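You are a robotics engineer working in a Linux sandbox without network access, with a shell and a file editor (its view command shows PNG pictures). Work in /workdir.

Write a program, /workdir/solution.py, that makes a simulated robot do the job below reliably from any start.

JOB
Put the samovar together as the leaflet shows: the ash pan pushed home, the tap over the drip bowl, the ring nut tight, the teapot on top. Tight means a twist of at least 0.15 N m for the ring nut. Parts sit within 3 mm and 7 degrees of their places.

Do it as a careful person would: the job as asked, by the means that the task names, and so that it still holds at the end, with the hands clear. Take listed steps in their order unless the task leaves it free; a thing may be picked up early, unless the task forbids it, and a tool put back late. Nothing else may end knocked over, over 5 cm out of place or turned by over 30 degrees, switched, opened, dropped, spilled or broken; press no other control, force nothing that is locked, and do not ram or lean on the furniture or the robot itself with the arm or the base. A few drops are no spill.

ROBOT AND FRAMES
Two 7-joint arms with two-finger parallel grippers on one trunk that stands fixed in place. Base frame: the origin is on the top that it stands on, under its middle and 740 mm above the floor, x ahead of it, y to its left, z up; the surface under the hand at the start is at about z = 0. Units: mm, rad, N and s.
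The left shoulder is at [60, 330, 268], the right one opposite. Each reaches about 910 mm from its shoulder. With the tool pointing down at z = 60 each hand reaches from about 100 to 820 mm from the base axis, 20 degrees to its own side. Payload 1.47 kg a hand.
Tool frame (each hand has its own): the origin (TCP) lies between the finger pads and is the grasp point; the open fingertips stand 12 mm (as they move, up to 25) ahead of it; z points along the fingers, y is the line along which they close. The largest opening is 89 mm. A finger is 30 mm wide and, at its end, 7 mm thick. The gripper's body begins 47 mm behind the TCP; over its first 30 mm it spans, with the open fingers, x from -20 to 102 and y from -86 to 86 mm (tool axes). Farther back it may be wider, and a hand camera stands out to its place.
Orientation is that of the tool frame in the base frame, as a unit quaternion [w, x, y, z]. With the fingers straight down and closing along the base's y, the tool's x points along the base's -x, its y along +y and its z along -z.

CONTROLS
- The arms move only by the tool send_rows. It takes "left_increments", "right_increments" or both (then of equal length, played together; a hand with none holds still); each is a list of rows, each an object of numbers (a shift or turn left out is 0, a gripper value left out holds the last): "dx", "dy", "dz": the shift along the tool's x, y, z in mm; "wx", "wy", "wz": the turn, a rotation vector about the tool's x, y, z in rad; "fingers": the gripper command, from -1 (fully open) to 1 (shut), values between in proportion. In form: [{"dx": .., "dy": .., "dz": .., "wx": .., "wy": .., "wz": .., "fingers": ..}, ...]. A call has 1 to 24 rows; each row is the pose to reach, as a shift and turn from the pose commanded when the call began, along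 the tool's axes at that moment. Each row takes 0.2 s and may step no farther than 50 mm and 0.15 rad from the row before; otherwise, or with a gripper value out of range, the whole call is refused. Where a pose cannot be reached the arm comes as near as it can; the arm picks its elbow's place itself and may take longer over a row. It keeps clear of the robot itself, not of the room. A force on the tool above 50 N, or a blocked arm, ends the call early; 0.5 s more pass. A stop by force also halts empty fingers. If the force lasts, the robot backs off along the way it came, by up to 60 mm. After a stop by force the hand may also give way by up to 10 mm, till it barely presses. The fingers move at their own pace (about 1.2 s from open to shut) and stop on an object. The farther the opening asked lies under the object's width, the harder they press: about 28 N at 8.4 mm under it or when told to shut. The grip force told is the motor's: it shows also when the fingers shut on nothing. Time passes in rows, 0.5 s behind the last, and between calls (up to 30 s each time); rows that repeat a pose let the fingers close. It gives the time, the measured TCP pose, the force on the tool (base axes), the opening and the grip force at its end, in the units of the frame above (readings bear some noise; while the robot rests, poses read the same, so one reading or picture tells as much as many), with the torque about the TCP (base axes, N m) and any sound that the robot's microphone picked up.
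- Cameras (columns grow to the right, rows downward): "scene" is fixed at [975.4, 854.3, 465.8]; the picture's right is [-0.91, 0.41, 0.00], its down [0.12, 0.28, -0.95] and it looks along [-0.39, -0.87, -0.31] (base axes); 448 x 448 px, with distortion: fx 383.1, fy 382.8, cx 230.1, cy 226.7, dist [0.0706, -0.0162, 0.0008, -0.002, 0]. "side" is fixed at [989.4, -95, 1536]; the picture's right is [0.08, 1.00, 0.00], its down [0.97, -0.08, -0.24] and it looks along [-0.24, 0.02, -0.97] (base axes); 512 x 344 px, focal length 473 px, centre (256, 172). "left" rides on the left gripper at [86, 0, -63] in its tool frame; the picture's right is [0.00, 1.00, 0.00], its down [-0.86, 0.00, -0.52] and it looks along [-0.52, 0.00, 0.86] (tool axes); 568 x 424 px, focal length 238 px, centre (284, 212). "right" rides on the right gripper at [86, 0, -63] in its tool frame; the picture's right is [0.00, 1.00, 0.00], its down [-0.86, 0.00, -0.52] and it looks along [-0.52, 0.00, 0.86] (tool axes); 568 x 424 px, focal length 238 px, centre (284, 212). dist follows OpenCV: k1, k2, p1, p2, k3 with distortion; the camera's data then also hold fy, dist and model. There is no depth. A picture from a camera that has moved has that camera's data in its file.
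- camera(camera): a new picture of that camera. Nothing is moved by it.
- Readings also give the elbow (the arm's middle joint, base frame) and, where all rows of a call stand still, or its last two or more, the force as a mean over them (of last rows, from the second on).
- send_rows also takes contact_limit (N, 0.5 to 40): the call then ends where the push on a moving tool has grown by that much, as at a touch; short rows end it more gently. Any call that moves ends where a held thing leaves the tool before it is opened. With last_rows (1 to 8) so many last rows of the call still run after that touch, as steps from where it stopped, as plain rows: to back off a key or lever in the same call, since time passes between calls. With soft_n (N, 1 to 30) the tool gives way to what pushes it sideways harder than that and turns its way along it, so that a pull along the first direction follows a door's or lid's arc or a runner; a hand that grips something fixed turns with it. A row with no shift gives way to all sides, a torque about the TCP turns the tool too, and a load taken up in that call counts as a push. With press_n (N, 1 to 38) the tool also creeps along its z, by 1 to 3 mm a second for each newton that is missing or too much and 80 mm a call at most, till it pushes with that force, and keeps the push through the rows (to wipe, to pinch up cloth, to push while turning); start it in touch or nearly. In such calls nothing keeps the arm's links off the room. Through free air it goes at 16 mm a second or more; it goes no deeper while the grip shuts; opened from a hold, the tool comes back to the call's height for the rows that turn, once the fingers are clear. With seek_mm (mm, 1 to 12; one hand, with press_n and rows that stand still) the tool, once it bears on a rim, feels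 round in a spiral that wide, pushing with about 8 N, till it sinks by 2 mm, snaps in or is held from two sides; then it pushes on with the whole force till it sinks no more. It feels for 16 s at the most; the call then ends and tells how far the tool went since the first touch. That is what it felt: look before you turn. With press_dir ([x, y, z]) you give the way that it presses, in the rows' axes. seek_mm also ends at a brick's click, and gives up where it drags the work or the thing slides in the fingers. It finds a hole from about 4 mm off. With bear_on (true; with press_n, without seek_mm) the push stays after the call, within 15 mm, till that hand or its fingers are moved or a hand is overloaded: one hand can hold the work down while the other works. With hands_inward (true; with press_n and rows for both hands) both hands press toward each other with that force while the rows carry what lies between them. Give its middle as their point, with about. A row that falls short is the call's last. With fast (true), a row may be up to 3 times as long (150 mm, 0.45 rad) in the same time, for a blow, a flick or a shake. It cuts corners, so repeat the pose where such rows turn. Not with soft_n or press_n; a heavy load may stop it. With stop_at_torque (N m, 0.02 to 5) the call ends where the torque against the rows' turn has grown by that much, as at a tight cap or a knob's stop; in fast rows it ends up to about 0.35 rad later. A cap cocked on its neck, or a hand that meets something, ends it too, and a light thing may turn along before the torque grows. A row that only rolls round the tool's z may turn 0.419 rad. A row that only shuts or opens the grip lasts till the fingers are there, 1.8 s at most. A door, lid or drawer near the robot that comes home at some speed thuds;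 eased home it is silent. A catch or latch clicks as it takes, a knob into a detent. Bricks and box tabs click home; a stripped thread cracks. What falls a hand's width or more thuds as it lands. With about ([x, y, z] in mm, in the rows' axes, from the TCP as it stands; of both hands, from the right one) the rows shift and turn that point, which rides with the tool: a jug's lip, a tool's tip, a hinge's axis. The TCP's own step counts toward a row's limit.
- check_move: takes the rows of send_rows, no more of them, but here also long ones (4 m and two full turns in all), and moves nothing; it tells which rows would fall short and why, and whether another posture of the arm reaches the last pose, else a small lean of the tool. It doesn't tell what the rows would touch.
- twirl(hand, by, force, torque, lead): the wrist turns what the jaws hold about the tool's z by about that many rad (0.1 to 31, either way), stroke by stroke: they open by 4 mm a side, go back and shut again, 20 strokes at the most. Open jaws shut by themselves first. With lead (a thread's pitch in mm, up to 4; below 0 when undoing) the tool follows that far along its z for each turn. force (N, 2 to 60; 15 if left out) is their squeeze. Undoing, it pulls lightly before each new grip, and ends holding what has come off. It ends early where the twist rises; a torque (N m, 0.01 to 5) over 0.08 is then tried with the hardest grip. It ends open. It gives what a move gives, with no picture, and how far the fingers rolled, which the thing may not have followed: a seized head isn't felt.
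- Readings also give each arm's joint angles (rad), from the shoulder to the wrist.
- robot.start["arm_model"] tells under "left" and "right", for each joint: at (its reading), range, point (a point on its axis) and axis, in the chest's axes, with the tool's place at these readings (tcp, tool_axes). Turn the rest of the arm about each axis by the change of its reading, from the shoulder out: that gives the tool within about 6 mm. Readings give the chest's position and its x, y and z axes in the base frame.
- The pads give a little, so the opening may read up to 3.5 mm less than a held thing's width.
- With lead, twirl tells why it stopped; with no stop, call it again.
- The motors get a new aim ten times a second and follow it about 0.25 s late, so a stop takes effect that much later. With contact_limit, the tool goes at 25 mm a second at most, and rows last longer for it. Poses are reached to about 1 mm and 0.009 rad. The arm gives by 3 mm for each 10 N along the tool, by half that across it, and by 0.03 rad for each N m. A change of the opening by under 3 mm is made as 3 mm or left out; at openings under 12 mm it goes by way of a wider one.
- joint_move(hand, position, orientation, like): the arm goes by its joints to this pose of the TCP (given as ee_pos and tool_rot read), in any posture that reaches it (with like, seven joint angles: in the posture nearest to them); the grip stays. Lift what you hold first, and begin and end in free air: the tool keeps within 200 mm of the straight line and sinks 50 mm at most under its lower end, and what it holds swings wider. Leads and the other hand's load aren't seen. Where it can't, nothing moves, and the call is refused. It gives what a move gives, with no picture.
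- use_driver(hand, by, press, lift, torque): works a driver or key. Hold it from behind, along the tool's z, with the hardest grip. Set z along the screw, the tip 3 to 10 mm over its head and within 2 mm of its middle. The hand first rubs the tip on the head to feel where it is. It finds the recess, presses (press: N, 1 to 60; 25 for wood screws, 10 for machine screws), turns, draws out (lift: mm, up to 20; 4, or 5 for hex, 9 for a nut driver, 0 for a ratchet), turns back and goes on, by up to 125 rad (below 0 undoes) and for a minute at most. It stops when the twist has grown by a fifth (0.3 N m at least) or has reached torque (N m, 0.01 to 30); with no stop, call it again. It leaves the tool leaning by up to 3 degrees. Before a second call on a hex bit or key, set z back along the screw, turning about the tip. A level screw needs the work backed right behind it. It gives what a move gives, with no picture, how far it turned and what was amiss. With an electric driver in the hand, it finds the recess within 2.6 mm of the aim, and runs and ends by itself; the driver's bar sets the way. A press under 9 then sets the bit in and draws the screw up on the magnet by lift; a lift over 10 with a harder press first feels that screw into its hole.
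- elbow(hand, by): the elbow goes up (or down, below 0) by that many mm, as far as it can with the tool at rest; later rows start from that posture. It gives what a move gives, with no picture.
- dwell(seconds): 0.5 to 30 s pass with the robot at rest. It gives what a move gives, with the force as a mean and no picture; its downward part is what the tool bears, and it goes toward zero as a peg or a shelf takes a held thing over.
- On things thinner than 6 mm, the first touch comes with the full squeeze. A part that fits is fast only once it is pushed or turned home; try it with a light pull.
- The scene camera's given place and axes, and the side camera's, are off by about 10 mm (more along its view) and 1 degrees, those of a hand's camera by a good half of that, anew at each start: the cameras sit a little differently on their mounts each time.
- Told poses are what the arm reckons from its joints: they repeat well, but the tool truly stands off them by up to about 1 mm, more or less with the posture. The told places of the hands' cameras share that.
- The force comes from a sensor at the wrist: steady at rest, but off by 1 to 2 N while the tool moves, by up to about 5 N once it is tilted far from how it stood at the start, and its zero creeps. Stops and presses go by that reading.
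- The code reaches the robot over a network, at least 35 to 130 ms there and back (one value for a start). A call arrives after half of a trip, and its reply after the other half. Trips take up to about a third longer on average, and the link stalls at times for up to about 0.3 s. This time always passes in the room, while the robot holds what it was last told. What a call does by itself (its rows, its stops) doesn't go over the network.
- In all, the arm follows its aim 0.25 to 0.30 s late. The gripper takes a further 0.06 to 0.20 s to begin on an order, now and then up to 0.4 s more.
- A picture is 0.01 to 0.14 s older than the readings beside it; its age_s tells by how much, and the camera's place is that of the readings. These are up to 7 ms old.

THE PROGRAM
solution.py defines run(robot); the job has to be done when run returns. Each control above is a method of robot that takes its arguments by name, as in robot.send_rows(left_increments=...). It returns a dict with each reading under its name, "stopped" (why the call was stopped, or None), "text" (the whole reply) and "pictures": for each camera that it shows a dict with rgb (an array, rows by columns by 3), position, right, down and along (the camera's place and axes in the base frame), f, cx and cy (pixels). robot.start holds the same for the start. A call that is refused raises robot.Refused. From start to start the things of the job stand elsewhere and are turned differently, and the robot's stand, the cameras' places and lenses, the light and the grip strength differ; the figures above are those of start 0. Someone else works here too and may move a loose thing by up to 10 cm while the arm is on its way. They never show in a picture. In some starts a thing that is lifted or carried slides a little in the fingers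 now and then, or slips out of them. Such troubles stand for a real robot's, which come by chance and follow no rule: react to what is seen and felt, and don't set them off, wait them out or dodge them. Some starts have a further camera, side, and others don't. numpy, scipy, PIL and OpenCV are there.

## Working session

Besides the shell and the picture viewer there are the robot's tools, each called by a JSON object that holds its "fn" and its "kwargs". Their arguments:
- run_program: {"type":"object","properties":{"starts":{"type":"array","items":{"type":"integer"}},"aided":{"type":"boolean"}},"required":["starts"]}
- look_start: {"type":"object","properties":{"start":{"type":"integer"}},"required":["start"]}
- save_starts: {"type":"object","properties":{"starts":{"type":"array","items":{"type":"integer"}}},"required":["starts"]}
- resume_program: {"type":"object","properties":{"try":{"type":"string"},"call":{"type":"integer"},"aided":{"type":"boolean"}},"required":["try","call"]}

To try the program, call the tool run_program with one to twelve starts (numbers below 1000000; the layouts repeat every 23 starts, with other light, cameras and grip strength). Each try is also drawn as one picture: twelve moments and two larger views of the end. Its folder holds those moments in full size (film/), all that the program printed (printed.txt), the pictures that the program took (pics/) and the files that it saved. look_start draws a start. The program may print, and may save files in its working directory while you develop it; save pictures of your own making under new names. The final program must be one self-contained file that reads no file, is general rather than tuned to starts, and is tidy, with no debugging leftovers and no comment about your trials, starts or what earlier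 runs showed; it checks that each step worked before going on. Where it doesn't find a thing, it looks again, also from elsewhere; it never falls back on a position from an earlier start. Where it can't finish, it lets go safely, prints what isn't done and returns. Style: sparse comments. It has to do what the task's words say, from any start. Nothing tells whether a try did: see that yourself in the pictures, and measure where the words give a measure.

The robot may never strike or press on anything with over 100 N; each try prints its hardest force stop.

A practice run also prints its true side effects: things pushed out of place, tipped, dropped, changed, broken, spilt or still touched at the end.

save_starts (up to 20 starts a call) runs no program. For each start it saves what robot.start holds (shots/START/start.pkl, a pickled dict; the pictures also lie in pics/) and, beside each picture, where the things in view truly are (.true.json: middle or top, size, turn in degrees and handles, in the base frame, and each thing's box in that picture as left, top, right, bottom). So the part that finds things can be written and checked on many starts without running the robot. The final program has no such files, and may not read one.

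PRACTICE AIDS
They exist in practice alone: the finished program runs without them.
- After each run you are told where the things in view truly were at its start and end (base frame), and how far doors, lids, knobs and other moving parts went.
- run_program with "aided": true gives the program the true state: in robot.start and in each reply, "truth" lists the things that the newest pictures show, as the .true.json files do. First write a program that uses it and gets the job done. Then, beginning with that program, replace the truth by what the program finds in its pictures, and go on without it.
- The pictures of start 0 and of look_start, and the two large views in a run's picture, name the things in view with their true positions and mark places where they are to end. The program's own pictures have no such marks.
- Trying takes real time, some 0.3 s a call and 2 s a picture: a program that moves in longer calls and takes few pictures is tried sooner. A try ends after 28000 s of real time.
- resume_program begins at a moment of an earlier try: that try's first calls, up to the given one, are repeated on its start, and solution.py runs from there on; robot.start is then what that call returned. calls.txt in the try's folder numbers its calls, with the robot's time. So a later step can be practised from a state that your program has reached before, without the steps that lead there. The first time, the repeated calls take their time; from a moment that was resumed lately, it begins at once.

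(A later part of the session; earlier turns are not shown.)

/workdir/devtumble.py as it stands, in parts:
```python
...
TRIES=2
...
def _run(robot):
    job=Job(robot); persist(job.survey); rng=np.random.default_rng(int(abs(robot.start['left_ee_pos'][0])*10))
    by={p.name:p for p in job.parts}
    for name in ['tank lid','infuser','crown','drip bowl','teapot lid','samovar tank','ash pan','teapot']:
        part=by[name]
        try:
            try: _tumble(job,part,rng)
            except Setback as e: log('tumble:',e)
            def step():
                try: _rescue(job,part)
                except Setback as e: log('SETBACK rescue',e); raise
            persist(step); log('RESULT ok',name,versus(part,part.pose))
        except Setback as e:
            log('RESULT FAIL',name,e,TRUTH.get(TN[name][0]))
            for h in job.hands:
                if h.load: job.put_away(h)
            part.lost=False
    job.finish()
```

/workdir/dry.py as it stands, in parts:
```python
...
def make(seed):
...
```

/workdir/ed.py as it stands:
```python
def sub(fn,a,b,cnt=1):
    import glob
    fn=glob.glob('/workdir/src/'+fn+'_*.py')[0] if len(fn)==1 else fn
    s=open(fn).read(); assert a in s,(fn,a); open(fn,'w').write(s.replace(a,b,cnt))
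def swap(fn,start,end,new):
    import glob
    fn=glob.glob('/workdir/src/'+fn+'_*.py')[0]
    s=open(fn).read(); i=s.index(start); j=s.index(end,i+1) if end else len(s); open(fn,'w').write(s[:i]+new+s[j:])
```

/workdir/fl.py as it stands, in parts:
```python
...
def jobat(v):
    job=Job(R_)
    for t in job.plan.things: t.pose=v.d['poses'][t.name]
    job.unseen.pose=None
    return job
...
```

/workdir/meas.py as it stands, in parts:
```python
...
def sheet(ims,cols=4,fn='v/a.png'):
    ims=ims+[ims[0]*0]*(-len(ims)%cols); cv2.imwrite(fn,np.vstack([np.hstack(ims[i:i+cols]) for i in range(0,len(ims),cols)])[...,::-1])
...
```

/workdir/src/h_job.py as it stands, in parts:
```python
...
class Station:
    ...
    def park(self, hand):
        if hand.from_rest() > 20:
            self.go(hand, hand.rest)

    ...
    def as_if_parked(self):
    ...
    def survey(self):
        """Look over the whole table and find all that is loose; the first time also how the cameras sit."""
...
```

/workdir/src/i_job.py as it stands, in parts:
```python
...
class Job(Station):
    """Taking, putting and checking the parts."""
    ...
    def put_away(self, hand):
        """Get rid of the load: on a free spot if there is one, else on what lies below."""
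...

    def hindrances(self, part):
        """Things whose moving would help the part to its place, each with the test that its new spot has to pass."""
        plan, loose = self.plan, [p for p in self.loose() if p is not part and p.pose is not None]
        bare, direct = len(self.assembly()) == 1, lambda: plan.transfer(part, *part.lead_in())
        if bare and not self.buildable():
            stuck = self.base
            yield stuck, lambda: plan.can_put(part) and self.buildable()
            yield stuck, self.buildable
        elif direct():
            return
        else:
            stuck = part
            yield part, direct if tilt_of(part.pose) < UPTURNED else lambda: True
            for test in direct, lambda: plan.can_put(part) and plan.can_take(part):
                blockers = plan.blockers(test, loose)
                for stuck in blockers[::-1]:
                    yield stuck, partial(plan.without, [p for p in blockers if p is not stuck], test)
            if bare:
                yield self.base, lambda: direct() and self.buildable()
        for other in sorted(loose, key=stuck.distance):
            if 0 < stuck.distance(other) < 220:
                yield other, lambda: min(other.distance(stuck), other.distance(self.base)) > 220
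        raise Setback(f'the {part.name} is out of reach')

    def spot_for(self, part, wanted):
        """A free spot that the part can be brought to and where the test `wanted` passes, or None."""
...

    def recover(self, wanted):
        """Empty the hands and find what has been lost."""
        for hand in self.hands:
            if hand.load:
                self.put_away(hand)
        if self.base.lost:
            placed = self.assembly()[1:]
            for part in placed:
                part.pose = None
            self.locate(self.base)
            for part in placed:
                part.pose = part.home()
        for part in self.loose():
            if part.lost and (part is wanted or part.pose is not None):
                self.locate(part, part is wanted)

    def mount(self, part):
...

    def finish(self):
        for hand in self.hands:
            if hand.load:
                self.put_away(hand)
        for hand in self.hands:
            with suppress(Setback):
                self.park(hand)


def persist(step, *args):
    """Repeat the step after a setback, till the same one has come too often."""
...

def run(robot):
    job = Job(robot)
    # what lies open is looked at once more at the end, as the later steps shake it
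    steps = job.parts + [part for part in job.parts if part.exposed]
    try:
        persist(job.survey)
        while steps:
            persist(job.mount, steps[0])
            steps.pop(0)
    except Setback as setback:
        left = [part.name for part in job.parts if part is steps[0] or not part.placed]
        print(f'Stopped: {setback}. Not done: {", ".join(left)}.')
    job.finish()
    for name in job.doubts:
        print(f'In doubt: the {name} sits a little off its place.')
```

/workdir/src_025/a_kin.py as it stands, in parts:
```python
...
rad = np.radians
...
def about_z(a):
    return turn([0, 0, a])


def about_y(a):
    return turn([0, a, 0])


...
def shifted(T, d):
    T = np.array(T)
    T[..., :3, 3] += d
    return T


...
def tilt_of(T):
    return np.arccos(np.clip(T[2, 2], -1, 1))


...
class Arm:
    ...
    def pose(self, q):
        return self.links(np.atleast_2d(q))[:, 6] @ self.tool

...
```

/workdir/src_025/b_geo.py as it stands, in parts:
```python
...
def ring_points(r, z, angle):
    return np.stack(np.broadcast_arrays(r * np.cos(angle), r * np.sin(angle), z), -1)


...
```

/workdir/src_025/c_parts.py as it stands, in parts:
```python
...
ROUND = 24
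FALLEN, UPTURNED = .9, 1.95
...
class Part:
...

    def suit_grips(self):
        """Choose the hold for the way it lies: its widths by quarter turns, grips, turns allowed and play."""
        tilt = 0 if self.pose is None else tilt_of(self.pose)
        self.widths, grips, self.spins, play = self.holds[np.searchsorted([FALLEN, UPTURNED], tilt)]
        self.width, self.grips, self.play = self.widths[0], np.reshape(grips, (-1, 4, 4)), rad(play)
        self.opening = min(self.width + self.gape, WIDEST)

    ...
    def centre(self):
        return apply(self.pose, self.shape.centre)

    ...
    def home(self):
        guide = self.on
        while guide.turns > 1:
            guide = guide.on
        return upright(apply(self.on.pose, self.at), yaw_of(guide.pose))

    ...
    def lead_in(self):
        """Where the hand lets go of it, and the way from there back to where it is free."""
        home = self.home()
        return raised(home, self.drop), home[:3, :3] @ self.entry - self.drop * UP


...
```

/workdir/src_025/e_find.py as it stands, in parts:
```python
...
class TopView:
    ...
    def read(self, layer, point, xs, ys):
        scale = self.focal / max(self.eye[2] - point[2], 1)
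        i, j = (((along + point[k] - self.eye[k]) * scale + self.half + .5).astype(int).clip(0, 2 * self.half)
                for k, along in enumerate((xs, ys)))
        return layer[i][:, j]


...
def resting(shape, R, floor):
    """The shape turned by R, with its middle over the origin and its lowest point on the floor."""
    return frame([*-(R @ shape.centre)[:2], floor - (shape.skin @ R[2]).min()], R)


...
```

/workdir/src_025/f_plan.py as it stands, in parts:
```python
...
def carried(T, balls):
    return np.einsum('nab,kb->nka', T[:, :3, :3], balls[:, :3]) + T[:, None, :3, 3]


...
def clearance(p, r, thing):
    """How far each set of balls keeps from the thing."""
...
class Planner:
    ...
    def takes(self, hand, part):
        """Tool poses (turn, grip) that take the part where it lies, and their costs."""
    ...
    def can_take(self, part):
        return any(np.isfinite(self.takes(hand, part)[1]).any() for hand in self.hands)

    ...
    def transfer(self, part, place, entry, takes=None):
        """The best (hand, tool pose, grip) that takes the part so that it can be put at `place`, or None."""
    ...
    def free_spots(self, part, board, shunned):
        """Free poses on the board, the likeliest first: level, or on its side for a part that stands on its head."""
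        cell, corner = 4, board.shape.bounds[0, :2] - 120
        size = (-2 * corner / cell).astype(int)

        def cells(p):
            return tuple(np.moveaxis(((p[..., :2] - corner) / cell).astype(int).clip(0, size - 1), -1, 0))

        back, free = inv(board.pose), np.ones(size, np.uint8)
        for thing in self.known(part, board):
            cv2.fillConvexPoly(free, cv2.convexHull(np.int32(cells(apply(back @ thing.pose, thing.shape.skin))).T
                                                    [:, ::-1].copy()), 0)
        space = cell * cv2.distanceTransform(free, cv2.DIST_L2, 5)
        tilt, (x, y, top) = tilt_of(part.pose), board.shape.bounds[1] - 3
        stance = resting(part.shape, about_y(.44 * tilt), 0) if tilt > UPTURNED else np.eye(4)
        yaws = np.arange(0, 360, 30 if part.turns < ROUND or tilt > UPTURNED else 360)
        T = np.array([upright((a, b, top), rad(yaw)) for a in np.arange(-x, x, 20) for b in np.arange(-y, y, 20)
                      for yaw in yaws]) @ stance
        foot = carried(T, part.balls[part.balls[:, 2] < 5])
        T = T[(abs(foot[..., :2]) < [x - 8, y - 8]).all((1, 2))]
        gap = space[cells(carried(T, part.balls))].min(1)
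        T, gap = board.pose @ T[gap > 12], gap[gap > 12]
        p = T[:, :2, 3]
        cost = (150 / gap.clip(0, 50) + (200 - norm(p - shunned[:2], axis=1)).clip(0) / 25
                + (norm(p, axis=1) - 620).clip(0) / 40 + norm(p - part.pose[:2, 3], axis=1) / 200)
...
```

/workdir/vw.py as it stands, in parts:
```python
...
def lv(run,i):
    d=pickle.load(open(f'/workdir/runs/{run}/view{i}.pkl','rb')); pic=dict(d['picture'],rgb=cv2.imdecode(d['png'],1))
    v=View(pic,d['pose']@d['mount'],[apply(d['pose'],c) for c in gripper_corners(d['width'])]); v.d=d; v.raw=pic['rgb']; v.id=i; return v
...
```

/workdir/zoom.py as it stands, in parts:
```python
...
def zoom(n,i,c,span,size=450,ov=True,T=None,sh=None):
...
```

```bash
cd /workdir; export OMP_NUM_THREADS=1 OPENBLAS_NUM_THREADS=1; cat > t2.py <<'E'
exec(open('fl.py').read().split("if __name__")[0])
v=lv('025_start7016',82); job=jobat(v); p=[q for q in job.parts if q.name=='infuser'][0]
print(p.pose[:3,3],p.pose[:3,2]*10,job.base.pose[:3,3])
p.suit_grips()
with job.as_if_parked():
    for h in job.hands:
        T,c=job.plan.takes(h,p); print(h.name,np.isfinite(c).sum(0))
    job.plan.ignored=[job.base]
    for h in job.hands:
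        T,c=job.plan.takes(h,p); print('no base',h.name,np.isfinite(c).sum(0))
    job.plan.ignored=[]
    p.holds=(p.holds[0],p.holds[2],p.holds[2]); p.suit_grips()
    for h in job.hands:
        T,c=job.plan.takes(h,p); print('waist',h.name,np.isfinite(c).sum(0))
sheet([zoom(lv('025_start7016',i),p.centre(),260,[(p.shape,p.pose)]) for i in (81,82)])
E
python3 t2.py
```

```text
[626.3  -5.6  32.2] [-4.8 -8.6  1.7] [ 551.  -124.9   12. ]
left [0 0 0 0 0 0 0 0 0]
right [0 0 0 0 0 0 0 0 0]
no base left [2 2 1 0 0 0 0 2 2]
no base right [3 3 1 0 0 0 0 3 3]
waist left [0 1 2 2 0 0 0 0 1 2 3]
waist right [0 0 1 0 0 0 0 0 0 1 2]
```

View /workdir/v/a.png

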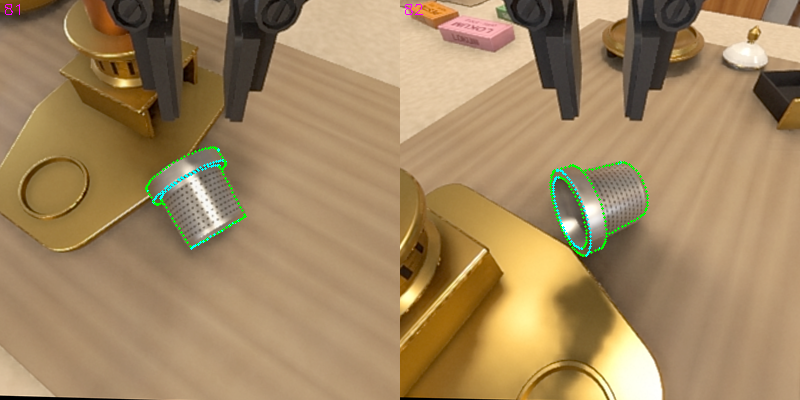

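```bash
cd /workdir; export OMP_NUM_THREADS=1 OPENBLAS_NUM_THREADS=1; cat > e1.py <<'E'
from ed import *
sub('c',"def suit_grips(self):","def suit_grips(self, tipping=False):")
sub('c',"""        self.widths, grips, self.spins, play = self.holds[np.searchsorted([FALLEN, UPTURNED], tilt)]
""","""        self.tipping = tipping or tilt > UPTURNED
        self.widths, grips, self.spins, play = self.holds[2 if self.tipping else int(tilt > FALLEN)]
""")
sub('f',"level, or on its side for a part that stands on its head.","level, or leaning for a part that is to be tipped up.")
sub('f',"""        tilt, (x, y, top) = tilt_of(part.pose), board.shape.bounds[1] - 3
        stance = resting(part.shape, about_y(.44 * tilt), 0) if tilt > UPTURNED else np.eye(4)
        yaws = np.arange(0, 360, 30 if part.turns < ROUND or tilt > UPTURNED else 360)
""","""        x, y, top = board.shape.bounds[1] - 3
        stance = resting(part.shape, about_y(.44 * tilt_of(part.pose)), 0) if part.tipping else np.eye(4)
        yaws = np.arange(0, 360, 30 if part.turns < ROUND or part.tipping else 360)
""")
sub('i',"""            yield part, direct if tilt_of(part.pose) < UPTURNED else lambda: True
""","""            if not part.tipping:
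                yield part, direct
            if tilt_of(part.pose) > FALLEN:
                part.suit_grips(tipping=True)
                yield part, lambda: True
                part.suit_grips()
""")
sub('i','''    def recover(self, wanted):
        """Empty the hands and find what has been lost."""
        for hand in self.hands:
            if hand.load:
                self.put_away(hand)
''','''    def empty_hands(self):
        for hand in self.hands:
            if hand.load:
                self.put_away(hand)

    def recover(self, wanted):
        """Find what has been lost."""
        self.empty_hands()
''')
swap('i',"    def finish(self):","def run(robot)",'''    def persist(self, step, *args):
        """Repeat the step after a setback, till the same one has come too often; halfway, look over the table anew."""
        met = []
        while True:
            try:
                if met and met.count(met[-1]) == 3 and self.base.pose is not None:
                    self.empty_hands()
                    self.survey()
                return step(*args)
            except Setback as setback:
                met.append(str(setback))
                if met.count(met[-1]) == TRIES:
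                    raise

    def finish(self):
        self.empty_hands()
        for hand in self.hands:
            with suppress(Setback):
                self.park(hand)


''')
sub('i',"        persist(job.survey)","        job.persist(job.survey)")
sub('i',"            persist(job.mount","            job.persist(job.mount")
E
python3 e1.py; sed -i 's/persist(/job.persist(/g' devtumble.py; grep -n "persist" dry.py dev*.py; cat > t2.py <<'E'
exec(open('fl.py').read().split("if __name__")[0])
v=lv('025_start7016',82); job=jobat(v); p=[q for q in job.parts if q.name=='infuser'][0]
for q in job.parts[:9]: q.pose=q.home(); q.placed=True
p.suit_grips()
with job.as_if_parked():
    for thing,wanted in job.hindrances(p):
        s=job.spot_for(thing,wanted); print(thing.name,thing.tipping,None if s is None else (s[:3,3],np.degrees(tilt_of(s))))
        if s is not None: break
E
python3 t2.py; cat dry.py
```

```text
devdrop.py:17:_persist=persist
devdrop.py:18:def persist(step,*a):
devdrop.py:19:    try: return _persist(step,*a)
devtumble.py:31:    job=Job(robot); job.persist(job.survey); rng=np.random.default_rng(int(abs(robot.start['left_ee_pos'][0])*10))
devtumble.py:41:            job.persist(step); log('RESULT ok',name,versus(part,part.pose))
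infuser False None
infuser True None
"""Kinematic dry run on made-up layouts, with perfect perception."""
import glob,pickle,sys,time,types
for f in sorted(glob.glob('src/[a-z]_*.py')): exec(open(f).read())
np.set_printoptions(precision=0,suppress=True,linewidth=200)
S=pickle.load(open('shots/0/start.pkl','rb'))
NOM={'samovar base':(13,0,42.2,0),'ash pan':(15,162,0,16.7),'drip bowl':(110,140,0,0),'sealing ring':(110,-135,0,0),'samovar tank':(-67,-215,23,0),'tap key':(108,-222,0,0),'tank lid':(-90,355,0,0),'ring nut':(110,-340,0,0),'crown':(-50,-420,0,0),'teapot':(-100,186,0,0),'infuser':(50,280,0,0),'teapot lid':(110,340,0,0)}
REACH={'drip bowl':260,'sealing ring':250,'tap key':250,'ring nut':130,'ash pan':170,'infuser':160,'teapot lid':150,'samovar base':130}
def layout(job,seed):
    rng=np.random.default_rng(seed)
    B=job.board.pose=frame([rng.choice([530,580,580,630]),rng.choice([-175,-175,-125,-125,-75,-75,-25,175]),0])
    job.stand.pose=B@frame(job.stand.at); job.unseen.pose=None
    job.leaflet.pose=B@upright((-320+rng.uniform(-30,35),-243+rng.uniform(-20,20),0),rad(rng.uniform(-10,10)))
    P=[job.base]+job.parts
    def at(p,x,y,yaw):
        R=about_z(yaw); off=abs(x)>182 or abs(y)>445
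        return B@frame(np.array([x,y,0 if off else 12])-R@[*NOM[p.name][2:],0],R)
    for p in P: p.pose=at(p,*NOM[p.name][:2],0)
    def free(p,T):
        a=apply(T,p.balls[:,:3])[:,:2]
        for o in P+[job.leaflet,job.stand]:
            if o is p or (o is job.stand and p.name=='tap key'): continue
            h=cv2.convexHull(apply(o.pose,o.balls[:,:3])[:,:2].astype(np.float32))
            if max(cv2.pointPolygonTest(h,(float(u),float(v)),True) for u,v in cv2.convexHull(a.astype(np.float32))[:,0])>-18 or norm((o.centre()-apply(T,p.shape.centre))[:2])<p.shape.radius: return False
        return True
    for p in [P[i] for i in rng.permutation(len(P))]+[job.base]*(seed%2):
        big=p.shape.radius>100
        for _ in range(25 if not big else 6 if p is not job.base or seed%2==0 else 80):
            r=REACH.get(p.name,100); x,y=np.array(NOM[p.name][:2])+rng.uniform(-r,r,2)
            if abs(x)>(120 if big else 158) or abs(y)>(480 if p.name=='crown' else 420): continue
            T=at(p,x,y,rng.uniform(-np.pi,np.pi))
            if free(p,T): p.pose=T; break
LIE={'infuser':78,'crown':69,'drip bowl':84,'sealing ring':90,'ring nut':90}
class R:
    start=S
    class Refused(Exception): pass
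OUT=[]; CUR=[None]
def jump(s,q): s.q=q; s.pose=s.arm.pose(q)[0]; return True
def move(s,T,pace=20,**k):
    q,ok=s.arm.solve(T,s.q)
    if not ok[0]: OUT.append('unreach')
    s.q,s.pose=q[0],T; return True
def grip(s,w):
    p=s.load or CUR[0]; s.width=max(w,p.width-1.5) if p else w
Hand.jump,Hand.move,Hand.grip=jump,move,grip
Hand.look=lambda s:types.SimpleNamespace(eye=apply(s.pose,MOUNT[:3,3]))
Hand.twirl=Hand.resists=lambda *a:True
Job.settle=lambda s,p,v,st:(st,.6 if v else 0)
Job.refit=lambda s,p,v,give=None,start=None,**k:(p.pose if start is None else start,.6 if v else 0)
def check_load(s,h,v): h.load.pose=h.load_pose()
Job.check_load=check_load; Job.sight=lambda *a:np.eye(4); Job.own_edges=lambda *a:1
def search(s,p): p.lost=False
Job.search=search; Job.survey=lambda s:None
def wrap_(name,before=None):
    f=getattr(Job,name)
    def g(s,*a):
        if before: before(s,*a)
        try: return f(s,*a)
        except Setback as e:
            if name=='mount': OUT.append(f'<{a[0].name}: {e}>')
            raise
        finally:
            if name in('grasp','tighten'): CUR[0]=None
            if name=='set_aside':
                p=a[0]; t=tilt_of(p.pose)
                if t<.7 or 'lid' in p.name: p.pose=upright([*p.pose[:2,3],12],yaw_of(p.pose))
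                elif t<1.9:
                    ax=p.pose[:3,2]; p.pose=shifted(resting(p.shape,about_z(np.arctan2(ax[1],ax[0]))@about_y(rad(LIE[p.name])),12),p.centre()*[1,1,0])
                p.suit_grips()
    setattr(Job,name,g)
wrap_('grasp',lambda s,p,*a:CUR.__setitem__(0,p)); wrap_('tighten',lambda s,p:CUR.__setitem__(0,p)); wrap_('mount')
wrap_('set_aside',lambda s,p,w:OUT.append('M:'+p.name.split()[-1]))
_vo=Job.views_of
def views_of(s,p,*a):
    v=_vo(s,p,*a)
    if len(v)<2: OUT.append(f'views{len(v)}:{p.name}')
    return v
Job.views_of=views_of
def squared(s,t):
    n=[0]; g=Hand.back_off
    Hand.back_off=lambda h:(n.append(1),g(h))
    try: s.square_up(t)
    except Setback as e: OUT.append(f'<sq {t.name} {e}>')
    Hand.back_off=g
    if len(n)==1: OUT.append('nosq:'+t.name)
def make(seed):
    job=Job(R); 
    for h in job.hands: jump(h,h.rest)
    layout(job,seed)
    if seed>=100:
        rng=np.random.default_rng(seed)
        for p in job.parts:
            if p.name in(('infuser','crown','drip bowl','teapot lid') if seed<200 else ('tank lid',)):
                p.pose=shifted(resting(p.shape,about_z(rng.uniform(0,6.3))@about_y(rad(126 if p.name=='teapot lid' else 180)),12),p.centre()*[1,1,0])
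        if seed>=200:
            p=job.tank; R_=rests(p)[1+seed%6]; p.pose=shifted(resting(p.shape,about_z(rng.uniform(0,6.3))@R_,12),p.centre()*[1,1,0]); print('tank tilt',round(np.degrees(tilt_of(p.pose))))
    return job
def one(seed):
    job=make(seed); OUT.clear(); t=time.time(); b=job.base.pose.copy(); ok='ok'
    try:
        for p in job.parts:
            for k in range(3):
                try:
                    job.mount(p)
                    if p is job.tank: squared(job,p)
                    break
                except Setback:
                    if k==2:
                        if seed<100: raise
                        p.pose,p.placed=p.home(),True
                        for h in job.hands: h.load=None
        for p in job.parts:
            if p.exposed:
                job.mount(p)
                if p.name=='tap key': squared(job,p)
        job.finish()
    except Setback: ok='FAIL'
    print(seed,ok,b[:2,3],'%.0f'%np.degrees(yaw_of(b)),' '.join(OUT),round(time.time()-t),flush=True)
if __name__=='__main__':
    for seed in eval(sys.argv[1]): one(seed)Traceback (most recent call last):
  File "/workdir/t2.py", line 6, in <module>
    for thing,wanted in job.hindrances(p):
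                        ~~~~~~~~~~~~~~^^^
  File "/workdir/src/i_job.py", line 362, in hindrances
    raise Setback(f'the {part.name} is out of reach')
Setback: the infuser is out of reach
```

```bash
cd /workdir; export OMP_NUM_THREADS=1 OPENBLAS_NUM_THREADS=1; cat > t2.py <<'E'
exec(open('fl.py').read().split("if __name__")[0])
v=lv('025_start7016',82); job=jobat(v); p=[q for q in job.parts if q.name=='infuser'][0]
for q in job.parts[:9]: q.pose=q.home(); q.placed=True
rng=np.random.default_rng(0); P0=p.pose
import sys
for k in range(16):
    a=rng.uniform(0,6.3); r=rng.uniform(100,200); c=job.base.pose[:3,3]*[1,1,0]+ring_points(r,0,a)
    p.pose=shifted(resting(p.shape,about_z(rng.uniform(0,6.3))@about_y(rad(79)),12),c) if k else P0
    if min(clearance(carried(p.pose[None],p.balls),0,job.base))<0: continue
    p.suit_grips(); out=[]
    with job.as_if_parked():
        out.append(bool(job.plan.transfer(p,*p.lead_in()))); out.append(job.plan.can_take(p))
        p.suit_grips(True); out.append([np.isfinite(job.plan.takes(h,p)[1]).sum(0) for h in job.hands]); out.append(job.spot_for(p,lambda:True) is not None)
    print(k,p.centre()-job.base.pose[:3,3],p.pose[:3,2]*10,*out)
E
python3 t2.py
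```

```text
0 [64.2 99.5 24. ] [-4.8 -8.6  1.7] False False [array([0, 0, 0, 0, 0, 0, 0, 0, 1, 2, 0]), array([0, 0, 0, 0, 0, 0, 0, 0, 0, 0, 0])] False
2 [138.4 -81.6  23.4] [-1.1 -9.7  1.9] True True [array([0, 0, 0, 0, 0, 0, 0, 0, 0, 0, 0]), array([1, 0, 0, 0, 0, 0, 0, 0, 0, 0, 0])] True
3 [-185.8  -54.1   23.4] [ 4.1 -8.9  1.9] False False [array([0, 0, 0, 0, 0, 0, 0, 0, 0, 0, 0]), array([0, 0, 0, 0, 0, 0, 0, 0, 0, 0, 0])] False
4 [185.7   3.2  23.4] [9.6 2.1 1.9] False False [array([0, 0, 0, 0, 0, 0, 0, 0, 0, 0, 0]), array([0, 0, 0, 0, 0, 0, 0, 0, 0, 0, 0])] False
5 [ -13.6 -116.8   23.4] [ 6.5 -7.3  1.9] True True [array([0, 0, 0, 0, 0, 0, 0, 0, 0, 0, 0]), array([0, 0, 0, 0, 0, 0, 0, 0, 0, 0, 0])] False
6 [-125.3  -34.6   23.4] [-8.7  4.5  1.9] True True [array([1, 2, 0, 0, 0, 0, 0, 0, 0, 0, 2]), array([1, 2, 0, 0, 0, 0, 0, 0, 0, 0, 3])] True
8 [ -95.8 -130.    23.4] [-7.4  6.5  1.9] True True [array([2, 0, 0, 0, 0, 0, 0, 0, 0, 0, 0]), array([1, 2, 2, 1, 0, 0, 0, 0, 1, 2, 2])] True
9 [198.1  -0.2  23.4] [-3.8 -9.1  1.9] True True [array([0, 0, 0, 0, 0, 0, 0, 0, 0, 0, 0]), array([0, 0, 0, 0, 0, 0, 0, 0, 0, 0, 0])] False
10 [ -97.3 -138.    23.4] [-7.6  6.3  1.9] True True [array([2, 0, 0, 0, 0, 0, 0, 0, 0, 0, 0]), array([1, 2, 2, 1, 0, 0, 0, 0, 1, 2, 2])] True
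11 [113.5 129.5  23.4] [-9.7 -1.6  1.9] False False [array([2, 1, 0, 0, 0, 0, 0, 0, 0, 0, 2]), array([0, 0, 0, 0, 0, 0, 0, 0, 0, 0, 0])] True
12 [-55.6 137.8  23.4] [ 7.6 -6.2  1.9] False False [array([0, 0, 0, 1, 0, 0, 0, 0, 0, 2, 2]), array([0, 0, 0, 1, 1, 0, 0, 0, 1, 3, 3])] True
14 [-70.3 143.1  23.4] [-5.2  8.3  1.9] True True [array([2, 1, 0, 0, 0, 0, 0, 0, 0, 0, 0]), array([3, 1, 0, 0, 0, 0, 0, 0, 0, 0, 0])] True
15 [-147.6  118.    23.4] [1.4 9.7 1.9] True True [array([4, 4, 3, 2, 0, 0, 0, 0, 1, 2, 5]), array([5, 4, 1, 1, 0, 0, 0, 0, 1, 1, 3])] True
```

```bash
cd /workdir; export OMP_NUM_THREADS=1 OPENBLAS_NUM_THREADS=1; cat > e1.py <<'E'
from ed import *
sub('f',"""        x, y, top = board.shape.bounds[1] - 3
        stance = resting(part.shape, about_y(.44 * tilt_of(part.pose)), 0) if part.tipping else np.eye(4)
""","""        tilt, (x, y, top) = tilt_of(part.pose), board.shape.bounds[1] - 3
        stance = resting(part.shape, about_y(tilt * (.44 if tilt > UPTURNED else 1)), 0) if part.tipping else np.eye(4)
""")
sub('f',"level, or leaning for a part that is to be tipped up.","level, or on its side for a part that is held by its foot.")
sub('i',"""            if tilt_of(part.pose) > FALLEN:
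                part.suit""","""            if part.tipping or tilt_of(part.pose) > FALLEN and part.turns == ROUND:
                part.suit""")
E
python3 e1.py; sed -i 's/tipping/footed/g' src/*.py; python3 t2.py | cut -c1-60,130-; (python3 dry.py "[1,2,3,100]" > o1.txt &  python3 dry.py "[4,5,101,200]" > o2.txt; wait); cat o1.txt o2.txt
```

```text
0 [64.2 99.5 24. ] [-4.8 -8.6  1.7] False False [array([0, 0])] True
2 [138.4 -81.6  23.4] [-1.1 -9.7  1.9] True True [array([0, 0])] True
3 [-185.8  -54.1   23.4] [ 4.1 -8.9  1.9] False False [array, 0, 0])] False
4 [185.7   3.2  23.4] [9.6 2.1 1.9] False False [array([0, 0])] False
5 [ -13.6 -116.8   23.4] [ 6.5 -7.3  1.9] True True [array([0, 0])] False
6 [-125.3  -34.6   23.4] [-8.7  4.5  1.9] True True [array([0, 3])] True
8 [ -95.8 -130.    23.4] [-7.4  6.5  1.9] True True [array([2, 2])] True
9 [198.1  -0.2  23.4] [-3.8 -9.1  1.9] True True [array([0, 0])] False
10 [ -97.3 -138.    23.4] [-7.6  6.3  1.9] True True [array( 2, 2])] True
11 [113.5 129.5  23.4] [-9.7 -1.6  1.9] False False [array([0, 0])] True
12 [-55.6 137.8  23.4] [ 7.6 -6.2  1.9] False False [array([3, 3])] True
14 [-70.3 143.1  23.4] [-5.2  8.3  1.9] True True [array([2, 0])] True
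15 [-147.6  118.    23.4] [1.4 9.7 1.9] True True [array([4, 3])] True
1 ok [551. -75.] 0 M:teapot 99
2 ok [ 601. -125.] 0  54
3 ok [ 727. -114.] -176 M:base 65
100 ok [601. -25.] 0 M:teapot M:bowl nosq:samovar tank M:crown M:infuser <teapot lid: the teapot lid is out of reach> <teapot lid: the teapot lid is out of reach> <teapot lid: the teapot lid is out of reach> 126
4 ok [456. 176.] -2 M:teapot 92
5 ok [551. -25.] 0  57
101 ok [455. 162.] 78 M:teapot M:base M:lid M:bowl M:bowl M:bowl M:bowl M:bowl M:bowl <drip bowl: no grip for the drip bowl> M:bowl M:bowl M:bowl M:bowl M:bowl M:bowl <drip bowl: no grip for the drip bowl> M:bowl M:bowl M:bowl M:bowl M:bowl M:bowl <drip bowl: no grip for the drip bowl> M:crown M:infuser M:infuser M:infuser M:infuser M:infuser M:infuser <infuser: no grip for the infuser> M:infuser M:infuser M:infuser M:infuser M:infuser M:infuser <infuser: no grip for the infuser> M:infuser M:infuser M:infuser M:infuser M:infuser M:infuser <infuser: no grip for the infuser> M:lid 316
tank tilt 70
200 ok [501. -75.] 0 M:lid 55
```

```bash
cd /workdir; export OMP_NUM_THREADS=1 OPENBLAS_NUM_THREADS=1; cat > t3.py <<'E'
exec(open('dry.py').read().split("if __name__")[0])
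_sa=Job.set_aside
def sa(s,p,w):
    print('move',p.name,p.footed,p.pose[:3,3],round(np.degrees(tilt_of(p.pose))),'->',w[:3,3],round(np.degrees(tilt_of(w))),flush=True); _sa(s,p,w); print('   now',p.pose[:3,3],p.pose[:3,2]*10,p.footed)
Job.set_aside=sa
job=make(101)
for p in job.parts[:2]:
    try: job.mount(p)
    except Setback as e: print(e)
E
timeout 300 python3 t3.py
```

```text
move teapot False [429. 375.  12.] 0 -> [ 455. -195.   12.] 0
   now [ 455. -195.   12.] [ 0.  0. 10.] False
move samovar base False [455. 162.  12.] 0 -> [515. 345.  12.] 0
   now [515. 345.  12.] [ 0.  0. 10.] False
move tank lid False [486. 516.  12.] 0 -> [555. 525.  12.] 0
   now [555. 525.  12.] [ 0.  0. 10.] False
move drip bowl True [728. 258.  44.] 180 -> [721. 277.  36.] 79
   now [721. 277.  37.] [9. 5. 1.] False
move drip bowl True [721. 277.  37.] 84 -> [595. 161.  37.] 84
   now [595. 161.  37.] [ -0. -10.   1.] False
move drip bowl True [595. 161.  37.] 84 -> [595. 161.  37.] 84
   now [595. 161.  37.] [ -0. -10.   1.] False
move drip bowl True [595. 161.  37.] 84 -> [595. 161.  37.] 84
   now [595. 161.  37.] [ -0. -10.   1.] False
move drip bowl True [595. 161.  37.] 84 -> [595. 161.  37.] 84
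   now [595. 161.  37.] [ -0. -10.   1.] False
move drip bowl True [595. 161.  37.] 84 -> [595. 161.  37.] 84
   now [595. 161.  37.] [ -0. -10.   1.] False
no grip for the drip bowl
```

```bash
cd /workdir; export OMP_NUM_THREADS=1 OPENBLAS_NUM_THREADS=1; cat > e1.py <<'E'
from ed import *
sub('i',"""            if not part.footed:
                yield part, direct
            if part.footed or tilt_of(part.pose) > FALLEN and part.turns == ROUND:
                part.suit_grips(footed=True)
                yield part, lambda: True
                part.suit_grips()
""","""            if tilt_of(part.pose) > FALLEN and part.turns == ROUND and (part.footed or not plan.can_take(part)):
                part.suit_grips(footed=True)
                yield part, partial(self.handy, part)
                part.suit_grips()
            yield part, (lambda: True) if part.footed else direct
""")
sub('i','''    def hindrances(self, part):''','''    def handy(self, part):
        """Whether a part that is to be moved by its foot could then be taken the usual way."""
        part.suit_grips()
        passed = self.plan.can_take(part)
        part.suit_grips(footed=True)
        return passed

    def hindrances(self, part):''')
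E
python3 e1.py; (timeout 500 python3 t3.py > o1.txt & timeout 550 python3 dry.py "[100,102,103]" > o2.txt; wait); cat o1.txt o2.txt
```

```text
move teapot False [429. 375.  12.] 0 -> [ 455. -195.   12.] 0
   now [ 455. -195.   12.] [ 0.  0. 10.] False
move samovar base False [455. 162.  12.] 0 -> [515. 345.  12.] 0
   now [515. 345.  12.] [ 0.  0. 10.] False
move tank lid False [486. 516.  12.] 0 -> [555. 525.  12.] 0
   now [555. 525.  12.] [ 0.  0. 10.] False
move drip bowl True [728. 258.  44.] 180 -> [721. 277.  36.] 79
   now [721. 277.  37.] [9. 5. 1.] False
move drip bowl True [721. 277.  37.] 84 -> [601. 157.  37.] 84
   now [601. 157.  37.] [9. 5. 1.] False
100 ok [601. -25.] 0 M:teapot M:bowl nosq:samovar tank M:crown M:infuser <teapot lid: the teapot lid is out of reach> <teapot lid: the teapot lid is out of reach> <teapot lid: the teapot lid is out of reach> 122
102 ok [ 551. -175.] 0 M:bowl M:crown M:infuser M:lid 66
103 ok [727. -96.] -140 M:base M:pan M:bowl M:crown M:infuser M:lid 94
```

```bash
cd /workdir; ls runs | grep -E "start(2|1014|2072|4004|5016|6005)$"; ls runs/009_start1014 | head -30; grep -E "found" runs/009_start1014/log.txt | head -16
```

```text
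009_start1014
calls.txt
film.png
log.txt
printed.txt
solution.py
truth.pkl
view0.pkl
view1.pkl
view10.pkl
view11.pkl
view12.pkl
view13.pkl
view2.pkl
view3.pkl
view4.pkl
view5.pkl
view6.pkl
view7.pkl
view8.pkl
view9.pkl
```

{"fn": "look_start", "kwargs": {"start": 8006}}

```text
time_s: 0.0
left_ee_pos: [324.6, 219.1, 385.1]
left_tool_rot: [0.0, -0.001, 1.0, 0.0]
left_force: [0.0, 0.0, 0.0]
left_wrist_torque: [0.0, 0.0, 0.0]
left_width: 88.7
left_grasp_force: 0.0
left_joint angles: [0.826, -0.653, -0.269, 2.135, -0.164, 1.641, -2.543]
left_elbow: [-22.9, 441.0, 531.8]
right_ee_pos: [385.8, -67.6, 349.7]
right_tool_rot: [0.001, -0.001, 1.0, -0.001]
right_force: [0.0, 0.0, 0.0]
right_wrist_torque: [0.0, 0.0, 0.0]
right_width: 88.7
right_grasp_force: 0.0
right_joint angles: [0.63, -0.202, 0.044, 1.908, 0.007, 1.436, -2.471]
right_elbow: [53.1, -332.9, 566.0]
chest position: [0.1, -0.2, 268.0]
chest axes: [[1.0, 0.0004, 0.0], [-0.0004, 1.0, 0.0], [0.0, 0.0, 1.0]]
pictures: runs/026_start8006/pics/000_scene.png, runs/026_start8006/pics/000_right.png, runs/026_start8006/pics/000_left.png, runs/026_start8006/pics/000_side.png
```

View /workdir/runs/026_start8006/pics/000_side.png

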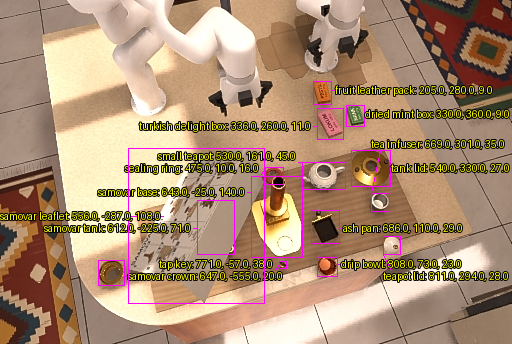

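View /workdir/runs/026_start8006/pics/000_scene.png

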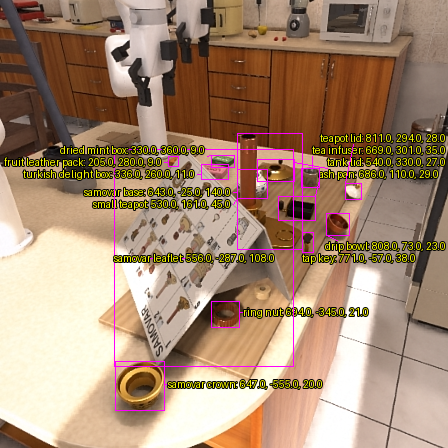

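```bash
cd /workdir; export OMP_NUM_THREADS=1 OPENBLAS_NUM_THREADS=1; cat > t3.py <<'E'
exec(open('vw.py').read())
views,poses,T=survey('009_start1014')
for k,t in T.items(): print(k,t['centre'],t['size'],t['yaw'],t['tilt'],t.get('foot_top_z'))
sheet([cv2.resize(views[i].raw,None,fx=.9,fy=.9) for i in range(8,14)],3)
E
python3 t3.py
```

```text
samovar base [643.0, -25.0, 140.0] [140.0, 195.0, 256.0] 90.0 0 [12.0, 268.0]
ash pan [686.0, 110.0, 29.0] [99.0, 68.0, 34.0] -174.0 0 [12.0, 46.0]
drip bowl [808.0, 73.0, 23.0] [58.0, 58.0, 32.0] 170.0 27 [-6.0, 52.0]
sealing ring [475.0, 10.0, 16.0] [60.0, 60.0, 8.0] -103.0 0 [12.0, 20.0]
tap key [771.0, -57.0, 38.0] [25.0, 16.0, 52.0] 41.0 0 [12.0, 64.0]
tank lid [540.0, 330.0, 27.0] [130.0, 130.0, 30.0] 90.0 0 [12.0, 42.0]
samovar crown [647.0, -555.0, 20.0] [76.0, 76.0, 40.0] 109.0 0 [0.0, 40.0]
small teapot [530.0, 161.0, 45.0] [152.0, 92.0, 66.0] 90.0 0 [12.0, 78.0]
tea infuser [669.0, 301.0, 35.0] [54.0, 54.0, 46.0] -65.0 0 [12.0, 58.0]
teapot lid [811.0, 294.0, 28.0] [54.0, 54.0, 43.0] -62.0 27 [-8.0, 64.0]
ring nut [694.0, -345.0, 21.0] [56.0, 56.0, 18.0] -95.0 0 [12.0, 30.0]
samovar leaflet [556.0, -287.0, 108.0] [420.0, 193.0, 265.0] 139.0 108 [-33.0, 248.0]
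samovar board [630.0, -25.0, 14.0] [860.0, 330.0, 28.0] 90.0 0 [0.0, 28.0]
samovar tank [612.0, -225.0, 71.0] [214.0, 177.0, 118.0] 113.0 0 [12.0, 130.0]
turkish delight box [336.0, 260.0, 11.0] [100.0, 52.0, 22.0] -174.0 0 [0.0, 22.0]
dried mint box [330.0, 360.0, 9.0] [70.0, 45.0, 18.0] 175.0 0 [0.0, 18.0]
fruit leather pack [205.0, 280.0, 9.0] [85.0, 48.0, 18.0] 172.0 0 [0.0, 18.0]
```

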